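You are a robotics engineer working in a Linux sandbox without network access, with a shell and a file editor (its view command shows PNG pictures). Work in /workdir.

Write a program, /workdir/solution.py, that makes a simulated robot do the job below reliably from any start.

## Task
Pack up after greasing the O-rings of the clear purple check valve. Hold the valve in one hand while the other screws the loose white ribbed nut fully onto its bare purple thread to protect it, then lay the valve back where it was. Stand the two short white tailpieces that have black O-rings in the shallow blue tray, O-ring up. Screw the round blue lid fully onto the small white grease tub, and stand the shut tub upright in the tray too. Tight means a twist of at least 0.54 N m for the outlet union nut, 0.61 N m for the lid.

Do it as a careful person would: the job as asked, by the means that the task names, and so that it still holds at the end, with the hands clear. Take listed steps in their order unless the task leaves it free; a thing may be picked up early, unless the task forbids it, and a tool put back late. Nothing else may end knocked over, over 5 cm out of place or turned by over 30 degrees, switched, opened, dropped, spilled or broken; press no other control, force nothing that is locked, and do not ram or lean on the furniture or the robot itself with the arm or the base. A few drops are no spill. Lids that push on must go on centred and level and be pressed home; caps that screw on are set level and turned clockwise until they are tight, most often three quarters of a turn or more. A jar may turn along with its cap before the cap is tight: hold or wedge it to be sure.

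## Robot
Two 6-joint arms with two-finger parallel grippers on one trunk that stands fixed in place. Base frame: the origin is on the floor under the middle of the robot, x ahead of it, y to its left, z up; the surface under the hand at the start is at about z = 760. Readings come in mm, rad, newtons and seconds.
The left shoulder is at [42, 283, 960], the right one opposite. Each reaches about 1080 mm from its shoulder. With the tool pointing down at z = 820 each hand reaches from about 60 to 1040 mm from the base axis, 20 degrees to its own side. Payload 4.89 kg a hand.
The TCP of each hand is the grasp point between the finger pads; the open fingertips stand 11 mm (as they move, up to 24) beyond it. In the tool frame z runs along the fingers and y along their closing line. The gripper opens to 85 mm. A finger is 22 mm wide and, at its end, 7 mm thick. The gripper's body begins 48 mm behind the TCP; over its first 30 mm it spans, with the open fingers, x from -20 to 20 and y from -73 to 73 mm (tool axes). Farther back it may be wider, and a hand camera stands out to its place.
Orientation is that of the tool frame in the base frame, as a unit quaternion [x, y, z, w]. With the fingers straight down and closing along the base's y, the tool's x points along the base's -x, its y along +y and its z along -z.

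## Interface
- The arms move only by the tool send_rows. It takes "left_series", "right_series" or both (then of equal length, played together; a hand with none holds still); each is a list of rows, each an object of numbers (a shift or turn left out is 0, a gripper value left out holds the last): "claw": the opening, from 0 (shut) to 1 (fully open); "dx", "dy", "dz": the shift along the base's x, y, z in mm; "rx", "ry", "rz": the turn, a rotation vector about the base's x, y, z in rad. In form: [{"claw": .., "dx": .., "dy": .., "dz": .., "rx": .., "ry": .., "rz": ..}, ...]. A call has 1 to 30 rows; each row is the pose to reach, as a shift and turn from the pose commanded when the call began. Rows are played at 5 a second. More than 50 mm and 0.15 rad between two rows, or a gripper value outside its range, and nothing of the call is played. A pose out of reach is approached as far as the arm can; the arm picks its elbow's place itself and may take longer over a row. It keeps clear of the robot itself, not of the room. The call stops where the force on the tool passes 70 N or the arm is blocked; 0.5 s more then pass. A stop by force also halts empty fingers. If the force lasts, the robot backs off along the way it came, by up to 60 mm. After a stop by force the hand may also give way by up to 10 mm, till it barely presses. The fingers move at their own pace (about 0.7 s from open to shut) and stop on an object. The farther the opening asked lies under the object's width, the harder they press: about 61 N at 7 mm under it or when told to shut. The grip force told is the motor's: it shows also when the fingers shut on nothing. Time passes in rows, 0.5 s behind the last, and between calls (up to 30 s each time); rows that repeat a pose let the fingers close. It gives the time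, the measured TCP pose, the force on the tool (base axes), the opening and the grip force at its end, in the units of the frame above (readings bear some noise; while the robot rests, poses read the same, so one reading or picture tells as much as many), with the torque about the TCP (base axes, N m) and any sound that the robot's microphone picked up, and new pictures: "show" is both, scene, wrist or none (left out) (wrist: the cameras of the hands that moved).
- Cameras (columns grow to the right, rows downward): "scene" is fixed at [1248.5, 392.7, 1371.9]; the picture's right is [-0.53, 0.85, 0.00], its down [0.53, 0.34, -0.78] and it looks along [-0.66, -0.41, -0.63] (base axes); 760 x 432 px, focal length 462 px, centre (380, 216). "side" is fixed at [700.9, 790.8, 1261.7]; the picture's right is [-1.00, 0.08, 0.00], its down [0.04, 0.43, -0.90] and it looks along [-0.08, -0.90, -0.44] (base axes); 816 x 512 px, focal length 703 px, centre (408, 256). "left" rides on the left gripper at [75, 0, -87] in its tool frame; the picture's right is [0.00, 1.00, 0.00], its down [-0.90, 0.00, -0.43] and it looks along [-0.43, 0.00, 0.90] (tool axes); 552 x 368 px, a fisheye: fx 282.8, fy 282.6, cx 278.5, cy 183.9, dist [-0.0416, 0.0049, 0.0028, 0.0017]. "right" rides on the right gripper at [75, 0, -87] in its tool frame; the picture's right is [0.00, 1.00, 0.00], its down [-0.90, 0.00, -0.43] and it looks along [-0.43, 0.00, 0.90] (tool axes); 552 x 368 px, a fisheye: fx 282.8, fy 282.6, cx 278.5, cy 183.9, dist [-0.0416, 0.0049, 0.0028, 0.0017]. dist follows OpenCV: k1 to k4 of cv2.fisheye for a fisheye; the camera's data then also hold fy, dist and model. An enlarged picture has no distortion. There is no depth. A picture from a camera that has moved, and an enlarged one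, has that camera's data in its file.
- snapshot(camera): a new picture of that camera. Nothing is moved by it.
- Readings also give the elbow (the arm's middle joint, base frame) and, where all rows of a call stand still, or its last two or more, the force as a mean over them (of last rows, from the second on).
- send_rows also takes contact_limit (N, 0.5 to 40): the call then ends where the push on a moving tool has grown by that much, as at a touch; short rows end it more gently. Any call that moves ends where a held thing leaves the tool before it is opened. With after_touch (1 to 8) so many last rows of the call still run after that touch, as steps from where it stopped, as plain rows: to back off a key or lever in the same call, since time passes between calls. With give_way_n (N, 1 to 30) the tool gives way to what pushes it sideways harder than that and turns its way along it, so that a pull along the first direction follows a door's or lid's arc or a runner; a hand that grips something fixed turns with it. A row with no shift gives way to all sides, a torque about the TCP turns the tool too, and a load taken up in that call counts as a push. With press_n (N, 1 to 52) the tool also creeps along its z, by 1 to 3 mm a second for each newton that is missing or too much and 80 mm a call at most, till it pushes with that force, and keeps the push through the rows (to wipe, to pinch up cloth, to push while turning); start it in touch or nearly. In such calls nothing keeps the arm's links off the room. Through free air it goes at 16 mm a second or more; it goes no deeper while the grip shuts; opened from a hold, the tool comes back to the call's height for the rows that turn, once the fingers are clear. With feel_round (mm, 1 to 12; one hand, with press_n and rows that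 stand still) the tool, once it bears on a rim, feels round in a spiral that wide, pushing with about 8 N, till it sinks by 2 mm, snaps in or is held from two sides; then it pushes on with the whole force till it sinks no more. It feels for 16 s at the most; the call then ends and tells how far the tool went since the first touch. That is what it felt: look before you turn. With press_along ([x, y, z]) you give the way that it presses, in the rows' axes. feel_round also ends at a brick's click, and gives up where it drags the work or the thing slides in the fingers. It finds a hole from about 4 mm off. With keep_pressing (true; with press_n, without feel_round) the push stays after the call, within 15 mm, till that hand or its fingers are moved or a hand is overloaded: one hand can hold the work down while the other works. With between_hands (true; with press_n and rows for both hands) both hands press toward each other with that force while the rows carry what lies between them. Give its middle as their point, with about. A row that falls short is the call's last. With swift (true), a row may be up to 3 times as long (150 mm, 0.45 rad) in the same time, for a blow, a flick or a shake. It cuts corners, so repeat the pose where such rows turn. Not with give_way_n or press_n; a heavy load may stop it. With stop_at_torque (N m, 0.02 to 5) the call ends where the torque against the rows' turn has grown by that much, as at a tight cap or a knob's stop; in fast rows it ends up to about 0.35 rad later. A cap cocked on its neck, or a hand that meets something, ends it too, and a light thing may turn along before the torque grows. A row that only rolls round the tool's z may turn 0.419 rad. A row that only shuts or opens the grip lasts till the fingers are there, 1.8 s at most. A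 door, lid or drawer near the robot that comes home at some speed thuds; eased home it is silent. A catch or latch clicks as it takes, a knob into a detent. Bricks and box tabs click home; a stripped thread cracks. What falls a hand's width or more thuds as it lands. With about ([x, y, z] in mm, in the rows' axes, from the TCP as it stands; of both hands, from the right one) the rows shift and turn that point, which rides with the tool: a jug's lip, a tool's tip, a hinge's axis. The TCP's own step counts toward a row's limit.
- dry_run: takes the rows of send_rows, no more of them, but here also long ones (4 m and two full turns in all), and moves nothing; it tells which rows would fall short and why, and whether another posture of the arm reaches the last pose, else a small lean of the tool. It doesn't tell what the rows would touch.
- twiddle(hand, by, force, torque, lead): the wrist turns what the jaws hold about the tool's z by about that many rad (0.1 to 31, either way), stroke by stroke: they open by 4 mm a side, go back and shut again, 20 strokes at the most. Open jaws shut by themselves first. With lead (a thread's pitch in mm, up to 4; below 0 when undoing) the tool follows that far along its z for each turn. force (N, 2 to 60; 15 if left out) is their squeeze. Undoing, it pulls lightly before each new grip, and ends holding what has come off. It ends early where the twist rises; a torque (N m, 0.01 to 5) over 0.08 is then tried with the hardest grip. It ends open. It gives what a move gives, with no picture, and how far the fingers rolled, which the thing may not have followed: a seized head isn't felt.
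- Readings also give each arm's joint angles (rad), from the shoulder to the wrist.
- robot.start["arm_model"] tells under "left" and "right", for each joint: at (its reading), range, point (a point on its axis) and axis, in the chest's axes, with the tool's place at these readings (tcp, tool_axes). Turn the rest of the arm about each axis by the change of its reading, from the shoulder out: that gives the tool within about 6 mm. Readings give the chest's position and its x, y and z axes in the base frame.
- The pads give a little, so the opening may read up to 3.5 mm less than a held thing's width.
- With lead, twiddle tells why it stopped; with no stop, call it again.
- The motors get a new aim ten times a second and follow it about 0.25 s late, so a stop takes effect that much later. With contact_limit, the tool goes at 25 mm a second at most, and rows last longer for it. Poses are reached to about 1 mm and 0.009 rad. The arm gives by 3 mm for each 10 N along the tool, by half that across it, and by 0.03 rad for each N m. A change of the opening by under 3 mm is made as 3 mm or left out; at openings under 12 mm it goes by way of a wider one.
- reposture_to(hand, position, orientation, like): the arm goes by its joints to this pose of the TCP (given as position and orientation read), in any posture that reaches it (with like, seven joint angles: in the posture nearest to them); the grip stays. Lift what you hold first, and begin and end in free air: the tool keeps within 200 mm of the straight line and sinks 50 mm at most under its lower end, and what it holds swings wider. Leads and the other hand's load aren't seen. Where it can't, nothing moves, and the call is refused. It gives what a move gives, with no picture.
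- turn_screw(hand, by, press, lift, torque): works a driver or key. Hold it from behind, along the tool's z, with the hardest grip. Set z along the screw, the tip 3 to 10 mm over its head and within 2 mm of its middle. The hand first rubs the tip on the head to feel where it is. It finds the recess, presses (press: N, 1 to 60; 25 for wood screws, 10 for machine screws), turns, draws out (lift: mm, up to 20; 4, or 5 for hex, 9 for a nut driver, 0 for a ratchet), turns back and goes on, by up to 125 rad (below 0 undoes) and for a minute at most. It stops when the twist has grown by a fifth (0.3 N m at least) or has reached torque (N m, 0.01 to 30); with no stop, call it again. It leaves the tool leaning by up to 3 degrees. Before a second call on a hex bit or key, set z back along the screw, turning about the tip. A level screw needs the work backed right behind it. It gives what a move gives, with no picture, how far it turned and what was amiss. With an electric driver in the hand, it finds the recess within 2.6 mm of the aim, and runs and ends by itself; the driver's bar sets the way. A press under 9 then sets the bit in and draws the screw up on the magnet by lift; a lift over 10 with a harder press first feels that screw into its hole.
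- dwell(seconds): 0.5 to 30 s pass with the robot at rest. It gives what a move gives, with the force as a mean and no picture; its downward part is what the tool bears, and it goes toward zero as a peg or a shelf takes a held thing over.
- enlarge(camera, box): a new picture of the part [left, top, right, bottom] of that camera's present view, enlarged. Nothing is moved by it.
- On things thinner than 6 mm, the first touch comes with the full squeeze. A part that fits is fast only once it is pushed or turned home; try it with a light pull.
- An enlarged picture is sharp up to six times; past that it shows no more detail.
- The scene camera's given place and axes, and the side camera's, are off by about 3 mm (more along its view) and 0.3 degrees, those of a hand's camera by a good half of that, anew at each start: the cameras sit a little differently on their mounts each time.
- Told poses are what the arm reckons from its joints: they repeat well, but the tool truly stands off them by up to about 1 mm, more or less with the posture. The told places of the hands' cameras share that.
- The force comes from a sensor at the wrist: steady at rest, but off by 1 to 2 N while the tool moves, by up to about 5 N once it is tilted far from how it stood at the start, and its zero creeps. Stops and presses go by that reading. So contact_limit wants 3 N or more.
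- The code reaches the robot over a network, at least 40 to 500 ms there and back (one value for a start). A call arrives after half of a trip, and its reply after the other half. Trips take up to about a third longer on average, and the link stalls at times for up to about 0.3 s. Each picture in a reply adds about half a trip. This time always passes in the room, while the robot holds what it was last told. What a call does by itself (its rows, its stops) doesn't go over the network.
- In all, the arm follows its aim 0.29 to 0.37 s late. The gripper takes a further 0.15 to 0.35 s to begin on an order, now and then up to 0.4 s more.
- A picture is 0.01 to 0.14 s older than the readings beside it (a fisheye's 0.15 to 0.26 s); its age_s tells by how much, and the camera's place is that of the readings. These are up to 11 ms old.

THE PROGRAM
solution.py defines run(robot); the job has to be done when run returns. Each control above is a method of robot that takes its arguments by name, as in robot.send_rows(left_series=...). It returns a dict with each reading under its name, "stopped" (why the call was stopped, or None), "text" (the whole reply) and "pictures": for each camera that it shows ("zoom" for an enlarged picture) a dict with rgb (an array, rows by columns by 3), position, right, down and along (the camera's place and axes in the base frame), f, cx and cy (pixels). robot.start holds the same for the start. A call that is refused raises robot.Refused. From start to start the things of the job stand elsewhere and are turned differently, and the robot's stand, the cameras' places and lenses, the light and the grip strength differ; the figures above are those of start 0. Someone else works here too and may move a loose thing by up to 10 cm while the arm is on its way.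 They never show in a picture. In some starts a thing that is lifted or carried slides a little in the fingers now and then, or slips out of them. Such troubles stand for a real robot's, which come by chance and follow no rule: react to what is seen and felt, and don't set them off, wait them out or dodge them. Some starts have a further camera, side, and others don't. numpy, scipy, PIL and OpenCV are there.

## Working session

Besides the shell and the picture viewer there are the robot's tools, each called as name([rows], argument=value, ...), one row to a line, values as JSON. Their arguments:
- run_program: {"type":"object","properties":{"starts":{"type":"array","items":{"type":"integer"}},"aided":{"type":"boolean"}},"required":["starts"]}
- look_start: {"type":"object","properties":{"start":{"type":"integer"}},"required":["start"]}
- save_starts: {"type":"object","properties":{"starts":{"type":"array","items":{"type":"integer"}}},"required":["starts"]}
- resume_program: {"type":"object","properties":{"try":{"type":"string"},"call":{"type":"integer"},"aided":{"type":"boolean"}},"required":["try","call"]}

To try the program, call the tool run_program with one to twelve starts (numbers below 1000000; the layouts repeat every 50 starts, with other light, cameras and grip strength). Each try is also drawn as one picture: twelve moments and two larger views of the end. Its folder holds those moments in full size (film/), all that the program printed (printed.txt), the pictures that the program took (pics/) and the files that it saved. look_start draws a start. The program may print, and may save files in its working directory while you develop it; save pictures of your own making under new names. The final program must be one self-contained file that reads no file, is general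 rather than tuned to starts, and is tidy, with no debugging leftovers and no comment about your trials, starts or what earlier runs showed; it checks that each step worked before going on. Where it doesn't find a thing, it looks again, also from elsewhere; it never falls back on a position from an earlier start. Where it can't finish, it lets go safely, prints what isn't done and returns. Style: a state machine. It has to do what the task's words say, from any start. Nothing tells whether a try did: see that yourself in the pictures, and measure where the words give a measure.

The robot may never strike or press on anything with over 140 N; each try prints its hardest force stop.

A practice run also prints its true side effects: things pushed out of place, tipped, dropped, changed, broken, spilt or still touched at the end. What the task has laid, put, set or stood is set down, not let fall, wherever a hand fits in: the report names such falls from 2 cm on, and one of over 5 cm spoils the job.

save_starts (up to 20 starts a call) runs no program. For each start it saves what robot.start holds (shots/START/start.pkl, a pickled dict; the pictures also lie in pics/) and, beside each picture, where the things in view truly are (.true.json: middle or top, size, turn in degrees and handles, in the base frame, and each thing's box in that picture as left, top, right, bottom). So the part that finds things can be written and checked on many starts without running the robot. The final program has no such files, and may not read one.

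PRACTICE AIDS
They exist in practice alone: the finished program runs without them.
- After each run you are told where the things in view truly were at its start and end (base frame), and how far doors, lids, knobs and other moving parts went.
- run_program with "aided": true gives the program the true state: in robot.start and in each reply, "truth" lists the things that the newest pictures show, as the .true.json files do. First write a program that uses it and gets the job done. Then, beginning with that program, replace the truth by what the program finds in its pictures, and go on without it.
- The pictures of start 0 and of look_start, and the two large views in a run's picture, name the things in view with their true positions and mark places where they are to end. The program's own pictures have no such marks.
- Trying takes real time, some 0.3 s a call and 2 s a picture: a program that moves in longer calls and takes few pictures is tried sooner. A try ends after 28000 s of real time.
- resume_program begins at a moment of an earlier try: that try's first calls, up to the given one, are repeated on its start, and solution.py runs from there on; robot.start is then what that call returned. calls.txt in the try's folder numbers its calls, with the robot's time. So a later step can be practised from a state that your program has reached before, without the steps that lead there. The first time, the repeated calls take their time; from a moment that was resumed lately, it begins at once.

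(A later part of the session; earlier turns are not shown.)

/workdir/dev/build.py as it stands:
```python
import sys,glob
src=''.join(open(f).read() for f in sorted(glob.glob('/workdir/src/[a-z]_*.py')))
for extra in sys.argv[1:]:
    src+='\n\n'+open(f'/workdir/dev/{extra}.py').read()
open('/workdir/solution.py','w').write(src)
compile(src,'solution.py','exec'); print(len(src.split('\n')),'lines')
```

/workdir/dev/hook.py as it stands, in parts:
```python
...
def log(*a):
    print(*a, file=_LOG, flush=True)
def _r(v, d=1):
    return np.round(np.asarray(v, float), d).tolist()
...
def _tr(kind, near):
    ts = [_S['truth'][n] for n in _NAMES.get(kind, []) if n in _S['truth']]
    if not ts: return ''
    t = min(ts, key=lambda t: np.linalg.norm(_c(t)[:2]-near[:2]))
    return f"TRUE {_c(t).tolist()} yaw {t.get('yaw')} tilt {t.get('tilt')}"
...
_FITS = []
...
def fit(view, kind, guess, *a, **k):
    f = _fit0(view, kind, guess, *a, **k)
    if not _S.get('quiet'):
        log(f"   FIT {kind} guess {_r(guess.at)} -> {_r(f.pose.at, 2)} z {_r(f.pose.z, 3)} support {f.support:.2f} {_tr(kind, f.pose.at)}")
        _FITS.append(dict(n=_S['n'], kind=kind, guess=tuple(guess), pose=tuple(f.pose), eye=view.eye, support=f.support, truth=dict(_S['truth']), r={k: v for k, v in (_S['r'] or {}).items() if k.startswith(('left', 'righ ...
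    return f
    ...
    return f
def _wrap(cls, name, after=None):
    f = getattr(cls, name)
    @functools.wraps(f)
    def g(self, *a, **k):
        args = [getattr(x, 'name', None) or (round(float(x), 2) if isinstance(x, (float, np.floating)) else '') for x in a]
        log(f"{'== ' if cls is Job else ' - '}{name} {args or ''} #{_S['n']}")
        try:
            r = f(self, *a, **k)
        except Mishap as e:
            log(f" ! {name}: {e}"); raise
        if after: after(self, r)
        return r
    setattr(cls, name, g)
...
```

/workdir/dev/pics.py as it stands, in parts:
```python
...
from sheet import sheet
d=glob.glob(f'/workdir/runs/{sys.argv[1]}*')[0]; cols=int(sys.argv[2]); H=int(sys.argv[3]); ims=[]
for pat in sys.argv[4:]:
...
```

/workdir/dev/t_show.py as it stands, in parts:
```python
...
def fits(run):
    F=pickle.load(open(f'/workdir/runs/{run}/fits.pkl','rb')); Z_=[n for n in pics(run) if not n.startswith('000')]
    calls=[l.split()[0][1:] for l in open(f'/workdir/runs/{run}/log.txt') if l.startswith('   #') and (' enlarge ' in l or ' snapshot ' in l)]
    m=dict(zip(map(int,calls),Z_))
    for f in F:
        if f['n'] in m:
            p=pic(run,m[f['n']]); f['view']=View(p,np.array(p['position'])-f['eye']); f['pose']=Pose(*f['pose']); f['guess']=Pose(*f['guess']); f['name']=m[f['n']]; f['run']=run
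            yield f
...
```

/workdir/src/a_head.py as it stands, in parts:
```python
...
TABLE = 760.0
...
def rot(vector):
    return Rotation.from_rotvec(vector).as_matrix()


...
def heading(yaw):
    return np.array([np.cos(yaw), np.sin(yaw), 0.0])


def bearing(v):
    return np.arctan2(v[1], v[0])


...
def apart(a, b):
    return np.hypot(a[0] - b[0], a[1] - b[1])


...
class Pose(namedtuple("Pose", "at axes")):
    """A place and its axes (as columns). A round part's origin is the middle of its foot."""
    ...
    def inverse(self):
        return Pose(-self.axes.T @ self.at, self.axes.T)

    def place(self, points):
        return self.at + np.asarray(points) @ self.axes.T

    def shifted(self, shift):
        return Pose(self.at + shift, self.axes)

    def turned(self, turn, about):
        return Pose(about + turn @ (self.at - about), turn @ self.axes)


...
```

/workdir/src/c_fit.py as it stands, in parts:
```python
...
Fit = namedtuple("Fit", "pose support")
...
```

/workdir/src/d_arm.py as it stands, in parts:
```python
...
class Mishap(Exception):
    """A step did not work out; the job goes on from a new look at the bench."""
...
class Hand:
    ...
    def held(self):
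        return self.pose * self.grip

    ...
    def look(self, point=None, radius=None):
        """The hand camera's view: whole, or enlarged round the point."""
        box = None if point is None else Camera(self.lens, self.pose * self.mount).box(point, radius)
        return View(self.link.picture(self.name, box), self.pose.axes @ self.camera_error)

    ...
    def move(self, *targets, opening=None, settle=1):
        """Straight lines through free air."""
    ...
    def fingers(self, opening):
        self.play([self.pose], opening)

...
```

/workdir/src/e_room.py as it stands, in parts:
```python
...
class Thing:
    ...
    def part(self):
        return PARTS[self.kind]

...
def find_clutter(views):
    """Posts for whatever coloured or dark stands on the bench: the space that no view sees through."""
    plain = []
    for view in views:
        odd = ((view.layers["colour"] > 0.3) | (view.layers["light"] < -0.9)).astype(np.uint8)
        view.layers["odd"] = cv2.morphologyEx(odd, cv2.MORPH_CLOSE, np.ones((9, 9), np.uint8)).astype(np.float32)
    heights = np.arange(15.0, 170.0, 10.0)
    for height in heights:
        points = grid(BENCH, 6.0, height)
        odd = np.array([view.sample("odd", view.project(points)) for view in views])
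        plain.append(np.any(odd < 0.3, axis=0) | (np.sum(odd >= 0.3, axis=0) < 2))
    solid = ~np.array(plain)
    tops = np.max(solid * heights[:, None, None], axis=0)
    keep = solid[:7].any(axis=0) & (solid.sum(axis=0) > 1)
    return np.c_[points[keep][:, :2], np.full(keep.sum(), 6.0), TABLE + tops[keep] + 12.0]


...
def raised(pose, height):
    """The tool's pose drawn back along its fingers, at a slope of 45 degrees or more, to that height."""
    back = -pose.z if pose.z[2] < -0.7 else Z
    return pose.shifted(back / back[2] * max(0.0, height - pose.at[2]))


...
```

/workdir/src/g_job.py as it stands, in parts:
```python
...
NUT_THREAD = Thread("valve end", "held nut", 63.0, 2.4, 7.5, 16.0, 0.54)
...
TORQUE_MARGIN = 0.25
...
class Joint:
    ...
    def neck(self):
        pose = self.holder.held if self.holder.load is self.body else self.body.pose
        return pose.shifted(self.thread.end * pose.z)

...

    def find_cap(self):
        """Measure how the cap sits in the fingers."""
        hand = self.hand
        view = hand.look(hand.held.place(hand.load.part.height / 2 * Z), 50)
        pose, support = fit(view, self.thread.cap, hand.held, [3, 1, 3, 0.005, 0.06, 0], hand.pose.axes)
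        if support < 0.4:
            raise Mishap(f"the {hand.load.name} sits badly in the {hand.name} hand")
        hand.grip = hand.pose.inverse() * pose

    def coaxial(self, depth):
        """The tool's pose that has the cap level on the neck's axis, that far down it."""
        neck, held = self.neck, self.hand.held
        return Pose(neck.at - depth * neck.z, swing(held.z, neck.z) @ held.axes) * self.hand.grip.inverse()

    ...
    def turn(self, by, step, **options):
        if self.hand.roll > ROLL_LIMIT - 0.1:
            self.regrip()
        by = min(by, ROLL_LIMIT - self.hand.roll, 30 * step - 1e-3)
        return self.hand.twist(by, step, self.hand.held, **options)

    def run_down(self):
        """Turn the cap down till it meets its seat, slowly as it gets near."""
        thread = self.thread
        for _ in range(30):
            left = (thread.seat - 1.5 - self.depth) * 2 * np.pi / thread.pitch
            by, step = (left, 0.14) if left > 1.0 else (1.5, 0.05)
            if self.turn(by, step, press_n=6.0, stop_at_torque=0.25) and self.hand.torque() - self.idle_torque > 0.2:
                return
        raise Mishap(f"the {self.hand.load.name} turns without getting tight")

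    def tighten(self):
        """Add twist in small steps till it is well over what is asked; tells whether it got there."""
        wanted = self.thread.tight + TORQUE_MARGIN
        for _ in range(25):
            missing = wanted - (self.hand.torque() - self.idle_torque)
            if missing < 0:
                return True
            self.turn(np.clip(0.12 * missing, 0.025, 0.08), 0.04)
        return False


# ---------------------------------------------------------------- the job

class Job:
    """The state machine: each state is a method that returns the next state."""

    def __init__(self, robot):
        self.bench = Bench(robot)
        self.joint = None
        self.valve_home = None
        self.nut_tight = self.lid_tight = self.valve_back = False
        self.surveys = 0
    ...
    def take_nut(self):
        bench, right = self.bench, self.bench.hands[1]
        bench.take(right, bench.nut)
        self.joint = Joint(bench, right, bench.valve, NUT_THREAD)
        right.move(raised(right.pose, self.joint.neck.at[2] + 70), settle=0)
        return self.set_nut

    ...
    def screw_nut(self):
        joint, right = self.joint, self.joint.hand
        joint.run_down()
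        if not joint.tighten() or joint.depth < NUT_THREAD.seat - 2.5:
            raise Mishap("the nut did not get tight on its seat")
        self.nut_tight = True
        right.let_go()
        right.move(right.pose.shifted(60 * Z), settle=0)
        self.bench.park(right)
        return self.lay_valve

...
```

View /workdir/view/a.png

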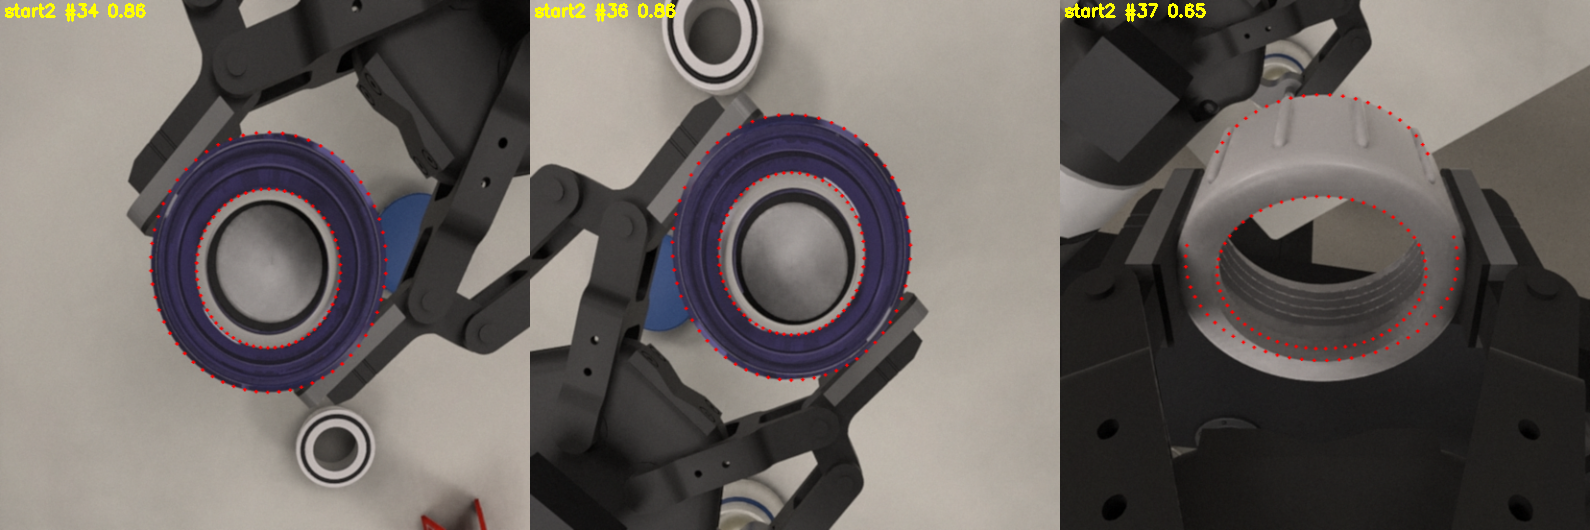

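```bash
cd /workdir && python - <<'EOF'
p='src/g_job.py'; s=open(p).read()
a=s.index('    def find_cap(self):'); b=s.index('    def coaxial')
s=s[:a]+'''    def find_cap(self):
        """Measure how the cap sits in the fingers."""
        hand = self.hand
        view = hand.look(hand.held.place(hand.load.part.height / 2 * Z), 50)
        pose, support = measure_held(view, self.thread.cap, hand.held, hand.pose.axes)
        if support < 0.4:
            raise Mishap(f"the {hand.load.name} sits badly in the {hand.name} hand")
        hand.grip = hand.pose.inverse() * pose

'''+s[b:]
a=s.index('    def run_down(self):'); b=s.index('# ---------------------------------------------------------------- the job')
s=s[:a]+'''    def run_down(self):
        """Turn the cap down till it meets something, slowly as it nears its seat."""
        thread = self.thread
        for _ in range(20):
            left = (thread.seat - 1.2 - self.depth) * 2 * np.pi / thread.pitch
            by, step = (left, 0.14) if left > 0.8 else (1.0, 0.033)
            if self.turn(by, step, press_n=6.0, stop_at_torque=0.2):
                return
        raise Mishap(f"the {self.hand.load.name} turns without getting tight")

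    def tighten(self):
        """Add twist in small steps till it is well over what is asked; tells whether it got there."""
        for count in range(25):
            torque = self.hand.torque() - self.idle_torque
            missing = self.thread.tight + TORQUE_MARGIN - torque
            if missing < 0:
                return True
            if count > 4 and torque < 0.15:
                break
            self.turn(np.clip(0.07 * missing, 0.02, 0.06), 0.03)
        return False

    def screw_home(self):
        for _ in range(6):
            self.run_down()
            if self.tighten():
                return
        raise Mishap(f"the {self.hand.load.name} does not get tight")


'''+s[b:]
s=s.replace('''        right.move(raised(right.pose, self.joint.neck.at[2] + 70), settle=0)
''','''        neck = self.joint.neck.at
        beside = neck + 70 * Z + min(190.0, apart(neck, right.pose.at)) * heading(bearing(right.pose.at - neck))
        right.move(raised(right.pose, TABLE + 125), Pose(beside, right.pose.axes), settle=0)
''')
s=s.replace('''        joint.run_down()
        if not joint.tighten() or joint.depth < NUT_THREAD.seat - 2.5:
''','''        joint.screw_home()
        if joint.depth < NUT_THREAD.seat - 4:
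''')
s=s.replace('''        joint.run_down()
        if not joint.tighten():
            raise Mishap("the lid did not get tight")
''','''        joint.screw_home()
''')
open(p,'w').write(s)
p='src/c_fit.py'; s=open(p).read()
s=s.rstrip('\n')+'''


def measure_held(view, kind, guess, tool_axes):
    """Fit a thing between the fingers, which may have slid and tipped along their pads."""
    best = Fit(guess, 0.0)
    slides = sorted(((x, z) for x in range(-8, 9, 4) for z in range(-12, 13, 4)), key=lambda slide: np.hypot(*slide))
    for tip in (0.0, 0.15, -0.15):
        for x, z in slides:
            moved = guess.turned(rot(tool_axes[:, 1] * tip), guess.at).shifted(tool_axes @ [x, 0, z])
            best = max(best, fit(view, kind, moved, [3, 1, 3, 0.005, 0.06, 0], tool_axes, 3.0), key=lambda f: f.support)
            if best.support > 0.9:
                return best
    return best


'''
open(p,'w').write(s)
p='src/e_room.py'; s=open(p).read()
s=s.replace("(np.sum(odd >= 0.3, axis=0) < 2))","(np.sum(odd >= 0.3, axis=0) < len(views) - 2))")
open(p,'w').write(s)
p='dev/hook.py'; s=open(p).read()
s=s.replace('''def _wrap(cls''','''_held0 = measure_held
def measure_held(view, kind, guess, *a, **k):
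    _S['quiet'] = True
    try: f = _held0(view, kind, guess, *a, **k)
    finally: _S['quiet'] = False
    log(f"   HELD {kind} guess {_r(guess.at)} -> {_r(f.pose.at, 2)} z {_r(f.pose.z, 3)} support {f.support:.2f} {_tr(kind, f.pose.at)}")
    _FITS.append(dict(n=_S['n'], kind=kind, held=True, guess=tuple(guess), pose=tuple(f.pose), eye=view.eye, support=f.support, truth=dict(_S['truth']), r={k: v for k, v in (_S['r'] or {}).items() if k.startswith(('left', 'right'))}))
    return f
def _wrap(cls''',1)
open(p,'w').write(s)
EOF
python dev/build.py hook
```

```text
1423 lines
```

run_program(starts=[0,1,2,3,4,5], aided=true)

```text
start 0: the program ran to its end; ended at 264 s after 85 calls; force stops 0; side effects: valve was pushed out of place; valve is still touched; outlet nut is still touched; picture: runs/008_start0/film.png
truly, at the start (base frame, mm): clear check valve middle [691.0, -54.0, 791.0], turned 111.0 degrees; outlet tailpiece middle [820.0, -184.0, 776.0], turned 45.0 degrees; parts tray top [942.0, 82.0, 764.0], turned -135.0 degrees; inlet tailpiece middle [707.0, 99.0, 776.0], turned 45.0 degrees; grease tub middle [586.0, -197.0, 781.0], turned -44.0 degrees; lid middle [587.0, 120.0, 767.0], turned 45.0 degrees; inlet union nut middle [634.0, -76.0, 791.0], turned -69.0 degrees; outlet o-ring middle [820.0, -184.0, 791.0], turned 45.0 degrees; desk sign back leaf middle [756.0, 212.0, 807.0], turned to 0.0 degrees (shut -20.0, open 0.0); inlet o-ring middle [707.0, 99.0, 791.0], turned 45.0 degrees; red desk sign middle [766.0, 194.0, 807.0], turned 29.0 degrees; outlet union nut middle [863.0, -85.0, 774.0], turned 45.0 degrees
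truly, at the end (base frame, mm): clear check valve middle [614.0, 37.0, 975.0], turned 62.0 degrees; outlet tailpiece middle [820.0, -184.0, 776.0], turned 45.0 degrees; parts tray top [942.0, 82.0, 764.0], turned -135.0 degrees; inlet tailpiece middle [707.0, 99.0, 776.0], turned 45.0 degrees; grease tub middle [586.0, -197.0, 781.0], turned -44.0 degrees; outlet union nut middle [616.0, 36.0, 1036.0], turned 126.0 degrees; inlet union nut middle [613.0, 38.0, 914.0], turned -118.0 degrees; inlet o-ring middle [707.0, 99.0, 791.0], turned 45.0 degrees; lid middle [587.0, 120.0, 767.0], turned 45.0 degrees; red desk sign middle [766.0, 194.0, 807.0], turned 29.0 degrees; desk sign back leaf middle [756.0, 212.0, 807.0], turned to 0.0 degrees (shut -20.0, open 0.0); outlet o-ring middle [820.0, -184.0, 791.0], turned 45.0 degrees; blue parts tray middle [942.0, 82.0, 770.0], turned -135.0 degrees
truly, parts that move: desk sign back leaf turns from -20 (shut) to 0 (open) degrees: 0 at the start, 0 to 0 on the way, 0 at the end; gauge needle turns from 0 (shut) to 240 (open) degrees: -0 at the start, -0 to -0 on the way, -0 at the end; valve flap turns from 0 (shut) to 50 (open) degrees: -0 at the start, -0 to -0 on the way, -0 at the end
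screw_nut: the nut turns without getting tight
END t 264.0 calls 85 cpu 11.2

start 1: the program ran to its end; ended at 273 s after 86 calls; force stops 0; side effects: valve was pushed out of place; valve is still touched; outlet nut is still touched; picture: runs/008_start1/film.png
truly, at the start (base frame, mm): clear check valve middle [691.0, -54.0, 791.0], turned 111.0 degrees; outlet tailpiece middle [820.0, -184.0, 776.0], turned 45.0 degrees; parts tray top [955.0, 68.0, 764.0], turned 100.0 degrees; inlet tailpiece middle [707.0, 99.0, 776.0], turned 45.0 degrees; grease tub middle [429.0, 9.0, 781.0], turned -29.0 degrees; lid middle [587.0, 120.0, 767.0], turned 45.0 degrees; inlet union nut middle [634.0, -76.0, 791.0], turned -69.0 degrees; inlet o-ring middle [707.0, 99.0, 791.0], turned 45.0 degrees; outlet o-ring middle [820.0, -184.0, 791.0], turned 45.0 degrees; desk sign back leaf middle [756.0, 212.0, 807.0], turned to 0.0 degrees (shut -20.0, open 0.0); red desk sign middle [766.0, 194.0, 807.0], turned 29.0 degrees; outlet union nut middle [863.0, -85.0, 774.0], turned 45.0 degrees
truly, at the end (base frame, mm): clear check valve middle [610.0, 36.0, 977.0], turned 60.0 degrees; outlet tailpiece middle [820.0, -184.0, 776.0], turned 45.0 degrees; parts tray top [955.0, 68.0, 764.0], turned 100.0 degrees; inlet tailpiece middle [707.0, 99.0, 776.0], turned 45.0 degrees; grease tub middle [429.0, 9.0, 781.0], turned -29.0 degrees; outlet union nut middle [609.0, 37.0, 1038.0], turned -66.0 degrees; inlet union nut middle [611.0, 35.0, 915.0], turned -120.0 degrees; inlet o-ring middle [707.0, 99.0, 791.0], turned 45.0 degrees; lid middle [587.0, 120.0, 767.0], turned 45.0 degrees; red desk sign middle [766.0, 194.0, 807.0], turned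 29.0 degrees; desk sign back leaf middle [756.0, 212.0, 807.0], turned to 0.0 degrees (shut -20.0, open 0.0); outlet o-ring middle [820.0, -184.0, 791.0], turned 45.0 degrees; blue parts tray middle [955.0, 68.0, 770.0], turned 100.0 degrees
truly, parts that move: desk sign back leaf turns from -20 (shut) to 0 (open) degrees: 0 at the start, 0 to 0 on the way, 0 at the end; gauge needle turns from 0 (shut) to 240 (open) degrees: -0 at the start, -0 to -0 on the way, -0 at the end; valve flap turns from 0 (shut) to 50 (open) degrees: -0 at the start, -0 to -0 on the way, -0 at the end
screw_nut: the nut turns without getting tight
END t 272.5 calls 86 cpu 11.3

start 2: the program ran to its end; ended at 407 s after 161 calls; force stops 0; side effects: grease/cap is still touched; picture: runs/008_start2/film.png
truly, at the start (base frame, mm): clear check valve middle [655.0, -89.0, 791.0], turned 111.0 degrees; outlet tailpiece middle [785.0, -219.0, 776.0], turned 45.0 degrees; parts tray top [881.0, 34.0, 764.0], turned -43.0 degrees; inlet tailpiece middle [672.0, 63.0, 776.0], turned 45.0 degrees; grease tub middle [408.0, 12.0, 781.0], turned -31.0 degrees; desk sign back leaf middle [721.0, 177.0, 807.0], turned to 0.0 degrees (shut -20.0, open 0.0); red desk sign middle [731.0, 159.0, 807.0], turned 29.0 degrees; inlet o-ring middle [672.0, 63.0, 791.0], turned 45.0 degrees; lid middle [552.0, 85.0, 767.0], turned 45.0 degrees; long pipe stub middle [856.0, 361.0, 777.0], turned -134.0 degrees; inlet union nut middle [598.0, -111.0, 791.0], turned -69.0 degrees; wooden dowel middle [919.0, 247.0, 764.0], turned 51.0 degrees; outlet o-ring middle [785.0, -219.0, 791.0], turned 45.0 degrees; blue parts tray middle [881.0, 34.0, 770.0], turned -43.0 degrees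; tester bleed button middle [932.0, 496.0, 840.0], slid to -0.0 (shut 0.0, open 4.0); leak tester middle [911.0, 504.0, 835.0], turned 45.0 degrees
truly, at the end (base frame, mm): clear check valve middle [653.0, -89.0, 791.0], turned 111.0 degrees; outlet tailpiece middle [848.0, 29.0, 780.0], turned 5.0 degrees; parts tray top [880.0, 35.0, 764.0], turned -43.0 degrees; inlet tailpiece middle [862.0, 89.0, 780.0], turned 5.0 degrees; grease tub middle [629.0, 61.0, 991.0], turned 63.0 degrees; lid middle [629.0, 61.0, 1009.0], turned 58.0 degrees; red desk sign middle [731.0, 159.0, 807.0], turned 29.0 degrees; desk sign back leaf middle [721.0, 177.0, 807.0], turned to 0.0 degrees (shut -20.0, open 0.0); outlet union nut middle [711.0, -67.0, 792.0], turned 111.0 degrees; inlet union nut middle [596.0, -111.0, 791.0], turned -69.0 degrees; outlet o-ring middle [848.0, 29.0, 795.0], turned 5.0 degrees; inlet o-ring middle [862.0, 89.0, 795.0], turned 5.0 degrees; blue parts tray middle [880.0, 35.0, 770.0], turned -43.0 degrees; wooden dowel middle [919.0, 247.0, 764.0], turned 51.0 degrees; long pipe stub middle [856.0, 361.0, 777.0], turned -134.0 degrees
truly, parts that move: desk sign back leaf turns from -20 (shut) to 0 (open) degrees: 0 at the start, 0 to 0 on the way, 0 at the end; tester bleed button slides from 0 (shut) to 4 (open) mm: -0 at the start, -0 to -0 on the way, -0 at the end; gauge needle turns from 0 (shut) to 240 (open) degrees: -0 at the start, -0 to -0 on the way, -0 at the end; valve flap turns from 0 (shut) to 50 (open) degrees: -0 at the start, -0 to -0 on the way, -0 at the end
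hold_tub: the left hand did not get to [ 630.   60. 1032.]: None
END t 407.1 calls 161 cpu 15.9

start 3: the program ran to its end; ended at 302 s after 96 calls; force stops 0; side effects: valve was pushed out of place; valve is still touched; outlet nut is still touched; picture: runs/008_start3/film.png
truly, at the start (base frame, mm): clear check valve middle [691.0, -54.0, 791.0], turned 111.0 degrees; outlet tailpiece middle [820.0, -184.0, 776.0], turned 45.0 degrees; parts tray top [938.0, 42.0, 764.0], turned -83.0 degrees; inlet tailpiece middle [707.0, 99.0, 776.0], turned 45.0 degrees; grease tub middle [634.0, 205.0, 781.0], turned 132.0 degrees; inlet union nut middle [634.0, -76.0, 791.0], turned -69.0 degrees; desk sign back leaf middle [756.0, 212.0, 807.0], turned to 0.0 degrees (shut -20.0, open 0.0); lid middle [587.0, 120.0, 767.0], turned 45.0 degrees; red desk sign middle [766.0, 194.0, 807.0], turned 29.0 degrees; outlet o-ring middle [820.0, -184.0, 791.0], turned 45.0 degrees; inlet o-ring middle [707.0, 99.0, 791.0], turned 45.0 degrees; outlet union nut middle [863.0, -85.0, 774.0], turned 45.0 degrees
truly, at the end (base frame, mm): clear check valve middle [612.0, 36.0, 971.0], turned 49.0 degrees; outlet tailpiece middle [820.0, -184.0, 776.0], turned 45.0 degrees; parts tray top [938.0, 42.0, 764.0], turned -83.0 degrees; inlet tailpiece middle [707.0, 99.0, 776.0], turned 45.0 degrees; grease tub middle [634.0, 205.0, 781.0], turned 132.0 degrees; outlet union nut middle [611.0, 37.0, 1033.0], turned -69.0 degrees; inlet union nut middle [614.0, 35.0, 910.0], turned -131.0 degrees; inlet o-ring middle [707.0, 99.0, 791.0], turned 45.0 degrees; lid middle [587.0, 120.0, 767.0], turned 45.0 degrees; red desk sign middle [766.0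, 194.0, 807.0], turned 29.0 degrees; desk sign back leaf middle [756.0, 212.0, 807.0], turned to 0.0 degrees (shut -20.0, open 0.0); outlet o-ring middle [820.0, -184.0, 791.0], turned 45.0 degrees; blue parts tray middle [938.0, 42.0, 770.0], turned -83.0 degrees
truly, parts that move: desk sign back leaf turns from -20 (shut) to 0 (open) degrees: 0 at the start, 0 to 0 on the way, 0 at the end; gauge needle turns from 0 (shut) to 240 (open) degrees: -0 at the start, -0 to -0 on the way, -0 at the end; valve flap turns from 0 (shut) to 50 (open) degrees: -0 at the start, -0 to -0 on the way, -0 at the end
screw_nut: the nut turns without getting tight
END t 302.3 calls 96 cpu 14.5

start 4: the program ran to its end; ended at 147 s after 58 calls; force stops 0; side effects: valve was pushed out of place; valve is still touched; outlet nut is still touched; picture: runs/008_start4/film.png
truly, at the start (base frame, mm): clear check valve middle [726.0, -19.0, 791.0], turned 111.0 degrees; outlet tailpiece middle [856.0, -149.0, 776.0], turned 45.0 degrees; parts tray top [973.0, 89.0, 764.0], turned -168.0 degrees; inlet tailpiece middle [742.0, 134.0, 776.0], turned 45.0 degrees; grease tub middle [542.0, -11.0, 781.0], turned -113.0 degrees; outlet o-ring middle [856.0, -149.0, 791.0], turned 45.0 degrees; inlet union nut middle [669.0, -40.0, 791.0], turned -69.0 degrees; desk sign back leaf middle [792.0, 247.0, 807.0], turned to 0.0 degrees (shut -20.0, open 0.0); red desk sign middle [802.0, 230.0, 807.0], turned 29.0 degrees; inlet o-ring middle [742.0, 134.0, 791.0], turned 45.0 degrees; lid middle [622.0, 155.0, 767.0], turned 45.0 degrees; outlet union nut middle [898.0, -50.0, 774.0], turned 45.0 degrees; long pipe stub middle [927.0, 432.0, 777.0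], turned -134.0 degrees
truly, at the end (base frame, mm): clear check valve middle [647.0, 71.0, 979.0], turned 56.0 degrees; outlet tailpiece middle [856.0, -149.0, 776.0], turned 45.0 degrees; parts tray top [973.0, 89.0, 764.0], turned -168.0 degrees; inlet tailpiece middle [742.0, 134.0, 776.0], turned 45.0 degrees; grease tub middle [542.0, -11.0, 781.0], turned -113.0 degrees; outlet union nut middle [649.0, 72.0, 1076.0], turned -152.0 degrees; valve flap middle [647.0, 71.0, 962.0], turned to -0.0 degrees (shut 0.0, open 50.0); inlet union nut middle [648.0, 71.0, 918.0], turned -124.0 degrees; inlet o-ring middle [742.0, 134.0, 791.0], turned 45.0 degrees; lid middle [622.0, 155.0, 767.0], turned 45.0 degrees; red desk sign middle [802.0, 230.0, 807.0], turned 29.0 degrees; desk sign back leaf middle [792.0, 247.0, 807.0], turned to 0.0 degrees (shut -20.0, open 0.0); outlet o-ring middle [856.0, -149.0, 791.0], turned 45.0 degrees; blue parts tray middle [973.0, 89.0, 770.0], turned -168.0 degrees
truly, parts that move: desk sign back leaf turns from -20 (shut) to 0 (open) degrees: 0 at the start, 0 to 0 on the way, 0 at the end; valve flap turns from 0 (shut) to 50 (open) degrees: -0 at the start, -0 to -0 on the way, -0 at the end
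set_nut: the right hand cannot reach [ 718.   89. 1111.]
END t 146.9 calls 58 cpu 11.2

start 5: the program ran to its end; ended at 290 s after 88 calls; force stops 0; side effects: valve was pushed out of place; valve is still touched; outlet nut is still touched; picture: runs/008_start5/film.png
truly, at the start (base frame, mm): clear check valve middle [691.0, -54.0, 791.0], turned 111.0 degrees; outlet tailpiece middle [820.0, -184.0, 776.0], turned 45.0 degrees; parts tray top [965.0, 58.0, 764.0], turned 161.0 degrees; inlet tailpiece middle [707.0, 99.0, 776.0], turned 45.0 degrees; grease tub middle [339.0, 3.0, 781.0], turned -48.0 degrees; desk sign back leaf middle [756.0, 212.0, 807.0], turned to 0.0 degrees (shut -20.0, open 0.0); red desk sign middle [766.0, 194.0, 807.0], turned 29.0 degrees; inlet o-ring middle [707.0, 99.0, 791.0], turned 45.0 degrees; outlet o-ring middle [820.0, -184.0, 791.0], turned 45.0 degrees; lid middle [587.0, 120.0, 767.0], turned 45.0 degrees; inlet union nut middle [634.0, -76.0, 791.0], turned -69.0 degrees; long pipe stub middle [892.0, 396.0, 777.0], turned -134.0 degrees; wooden dowel middle [955.0, 283.0, 764.0], turned 51.0 degrees; outlet union nut middle [863.0, -85.0, 774.0], turned 45.0 degrees; tester bleed button middle [967.0, 532.0, 840.0], slid to -0.0 (shut 0.0, open 4.0)
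truly, at the end (base frame, mm): clear check valve middle [613.0, 38.0, 971.0], turned 48.0 degrees; outlet tailpiece middle [820.0, -184.0, 776.0], turned 45.0 degrees; parts tray top [965.0, 58.0, 764.0], turned 161.0 degrees; inlet tailpiece middle [707.0, 99.0, 776.0], turned 45.0 degrees; grease tub middle [339.0, 3.0, 781.0], turned -48.0 degrees; outlet union nut middle [615.0, 37.0, 1034.0], turned 177.0 degrees; inlet union nut middle [611.0, 39.0, 910.0], turned -132.0 degrees; inlet o-ring middle [707.0, 99.0, 791.0], turned 45.0 degrees; lid middle [587.0, 120.0, 767.0], turned 45.0 degrees; red desk sign middle [766.0, 194.0, 807.0], turned 29.0 degrees; desk sign back leaf middle [756.0, 212.0, 807.0], turned to 0.0 degrees (shut -20.0, open 0.0); outlet o-ring middle [820.0, -184.0, 791.0], turned 45.0 degrees; blue parts tray middle [965.0, 58.0, 770.0], turned 161.0 degrees
truly, parts that move: desk sign back leaf turns from -20 (shut) to 0 (open) degrees: 0 at the start, 0 to 0 on the way, 0 at the end; tester bleed button slides from 0 (shut) to 4 (open) mm: -0 at the start, -0 to -0 on the way, -0 at the end; gauge needle turns from 0 (shut) to 240 (open) degrees: -0 at the start, -0 to -0 on the way, -0 at the end; valve flap turns from 0 (shut) to 50 (open) degrees: -0 at the start, -0 to -0 on the way, -0 at the end
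screw_nut: the nut turns without getting tight
END t 290.2 calls 88 cpu 10.4
```

```bash
cd /workdir && cat > dev/lg.py <<'EOF'
# lg.py RUN from to [grep] : compact log
import sys,re,glob
run=glob.glob(f'/workdir/runs/{sys.argv[1]}')[0]; a=int(sys.argv[2]); b=int(sys.argv[3]); pat=sys.argv[4] if len(sys.argv)>4 else None; n=0
for l in open(run+'/log.txt'):
    m=re.match(r'\s+#(\d+)',l)
    if m: n=int(m[1])
    if not a<=n<=b: continue
    if re.match(r' - (turn|park|find_|regrip)',l) or ' enlarge ' in l or ' snapshot ' in l: continue
    if pat and not re.search(pat,l): continue
    l=re.sub(r"'about': \[.*?\],? ?",'',l); l=l.replace("'contact_limit'",'cl').replace("'press_n'",'pr').replace("'stop_at_torque'",'st').replace("{'seconds': 0.5}",'dw')
    l=re.sub(r"; the commanded pose is now the measured one",'',l); l=l.replace('stopped in row','STOP').replace(' hand): the',')')
    l=re.sub(r' grip \[.*?camerr \[.*?\]','',l) if '-> None' not in l else l
    l=re.sub(r'(\d)\.0\b',r'\1',l).replace(', ',',').strip()
    print(l[:int(sys.argv[5]) if len(sys.argv)>5 else 170])
EOF
python dev/lg.py 008_start0 30 90 "depth|STOP|FIT|HELD|!|dw" | awk 'NR<14 || NR>30'; echo; python dev/lg.py 008_start3 60 99 "STOP|dw|!" | grep -v " L "
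```

```text
FIT valve end guess [612.1,36.8,980.1] -> [613.23,36.03,981.07] z [0.004,0.001,1] support 0.91 TRUE [612,37,979] yaw 56 tilt 1
FIT valve end guess [612.2,36.8,980.1] -> [614.48,37.24,980.95] z [0.004,-0,1] support 0.89 TRUE [612,37,979] yaw 56 tilt 1
depth -47.07 roll -2.82 grip [0.27,0,22.2] z [0.003,-0.004,-1] camerr [0.74,-0.46,0] -> None
HELD held nut guess [539.6,21.8,1091.3] -> [538.73,20.44,1085.93] z [-0.072,-0.018,0.997] support 0.78 TRUE [539,21,1105] yaw -146 tilt 0
depth -41.70 roll -2.82 grip [-0.92,1.15,27.56] z [-0.073,-0.004,-0.997] camerr [0.74,-0.46,0] -> None
depth 7.56 roll -2.86 -> True
depth 10.26 roll 1.38 -> False
depth 11.18 roll 2.83 -> False
depth 11.29 roll -2.86 grip [0.26,0,22.64] z [-0.001,-0.004,-1] camerr [0.74,-0.46,0] -> None
depth 13.79 roll 1.33 -> False
depth 14.49 roll 2.85 -> False
depth 14.68 roll -2.85 grip [-0.32,0,23.24] z [0.004,-0.005,-1] camerr [0.74,-0.46,0] -> None
depth 15.38 roll -2.05 -> False
! run_down: the nut turns without getting tight
! screw_nut: the nut turns without getting tight

! run_down: the nut turns without getting tight
! screw_nut: the nut turns without getting tight
```

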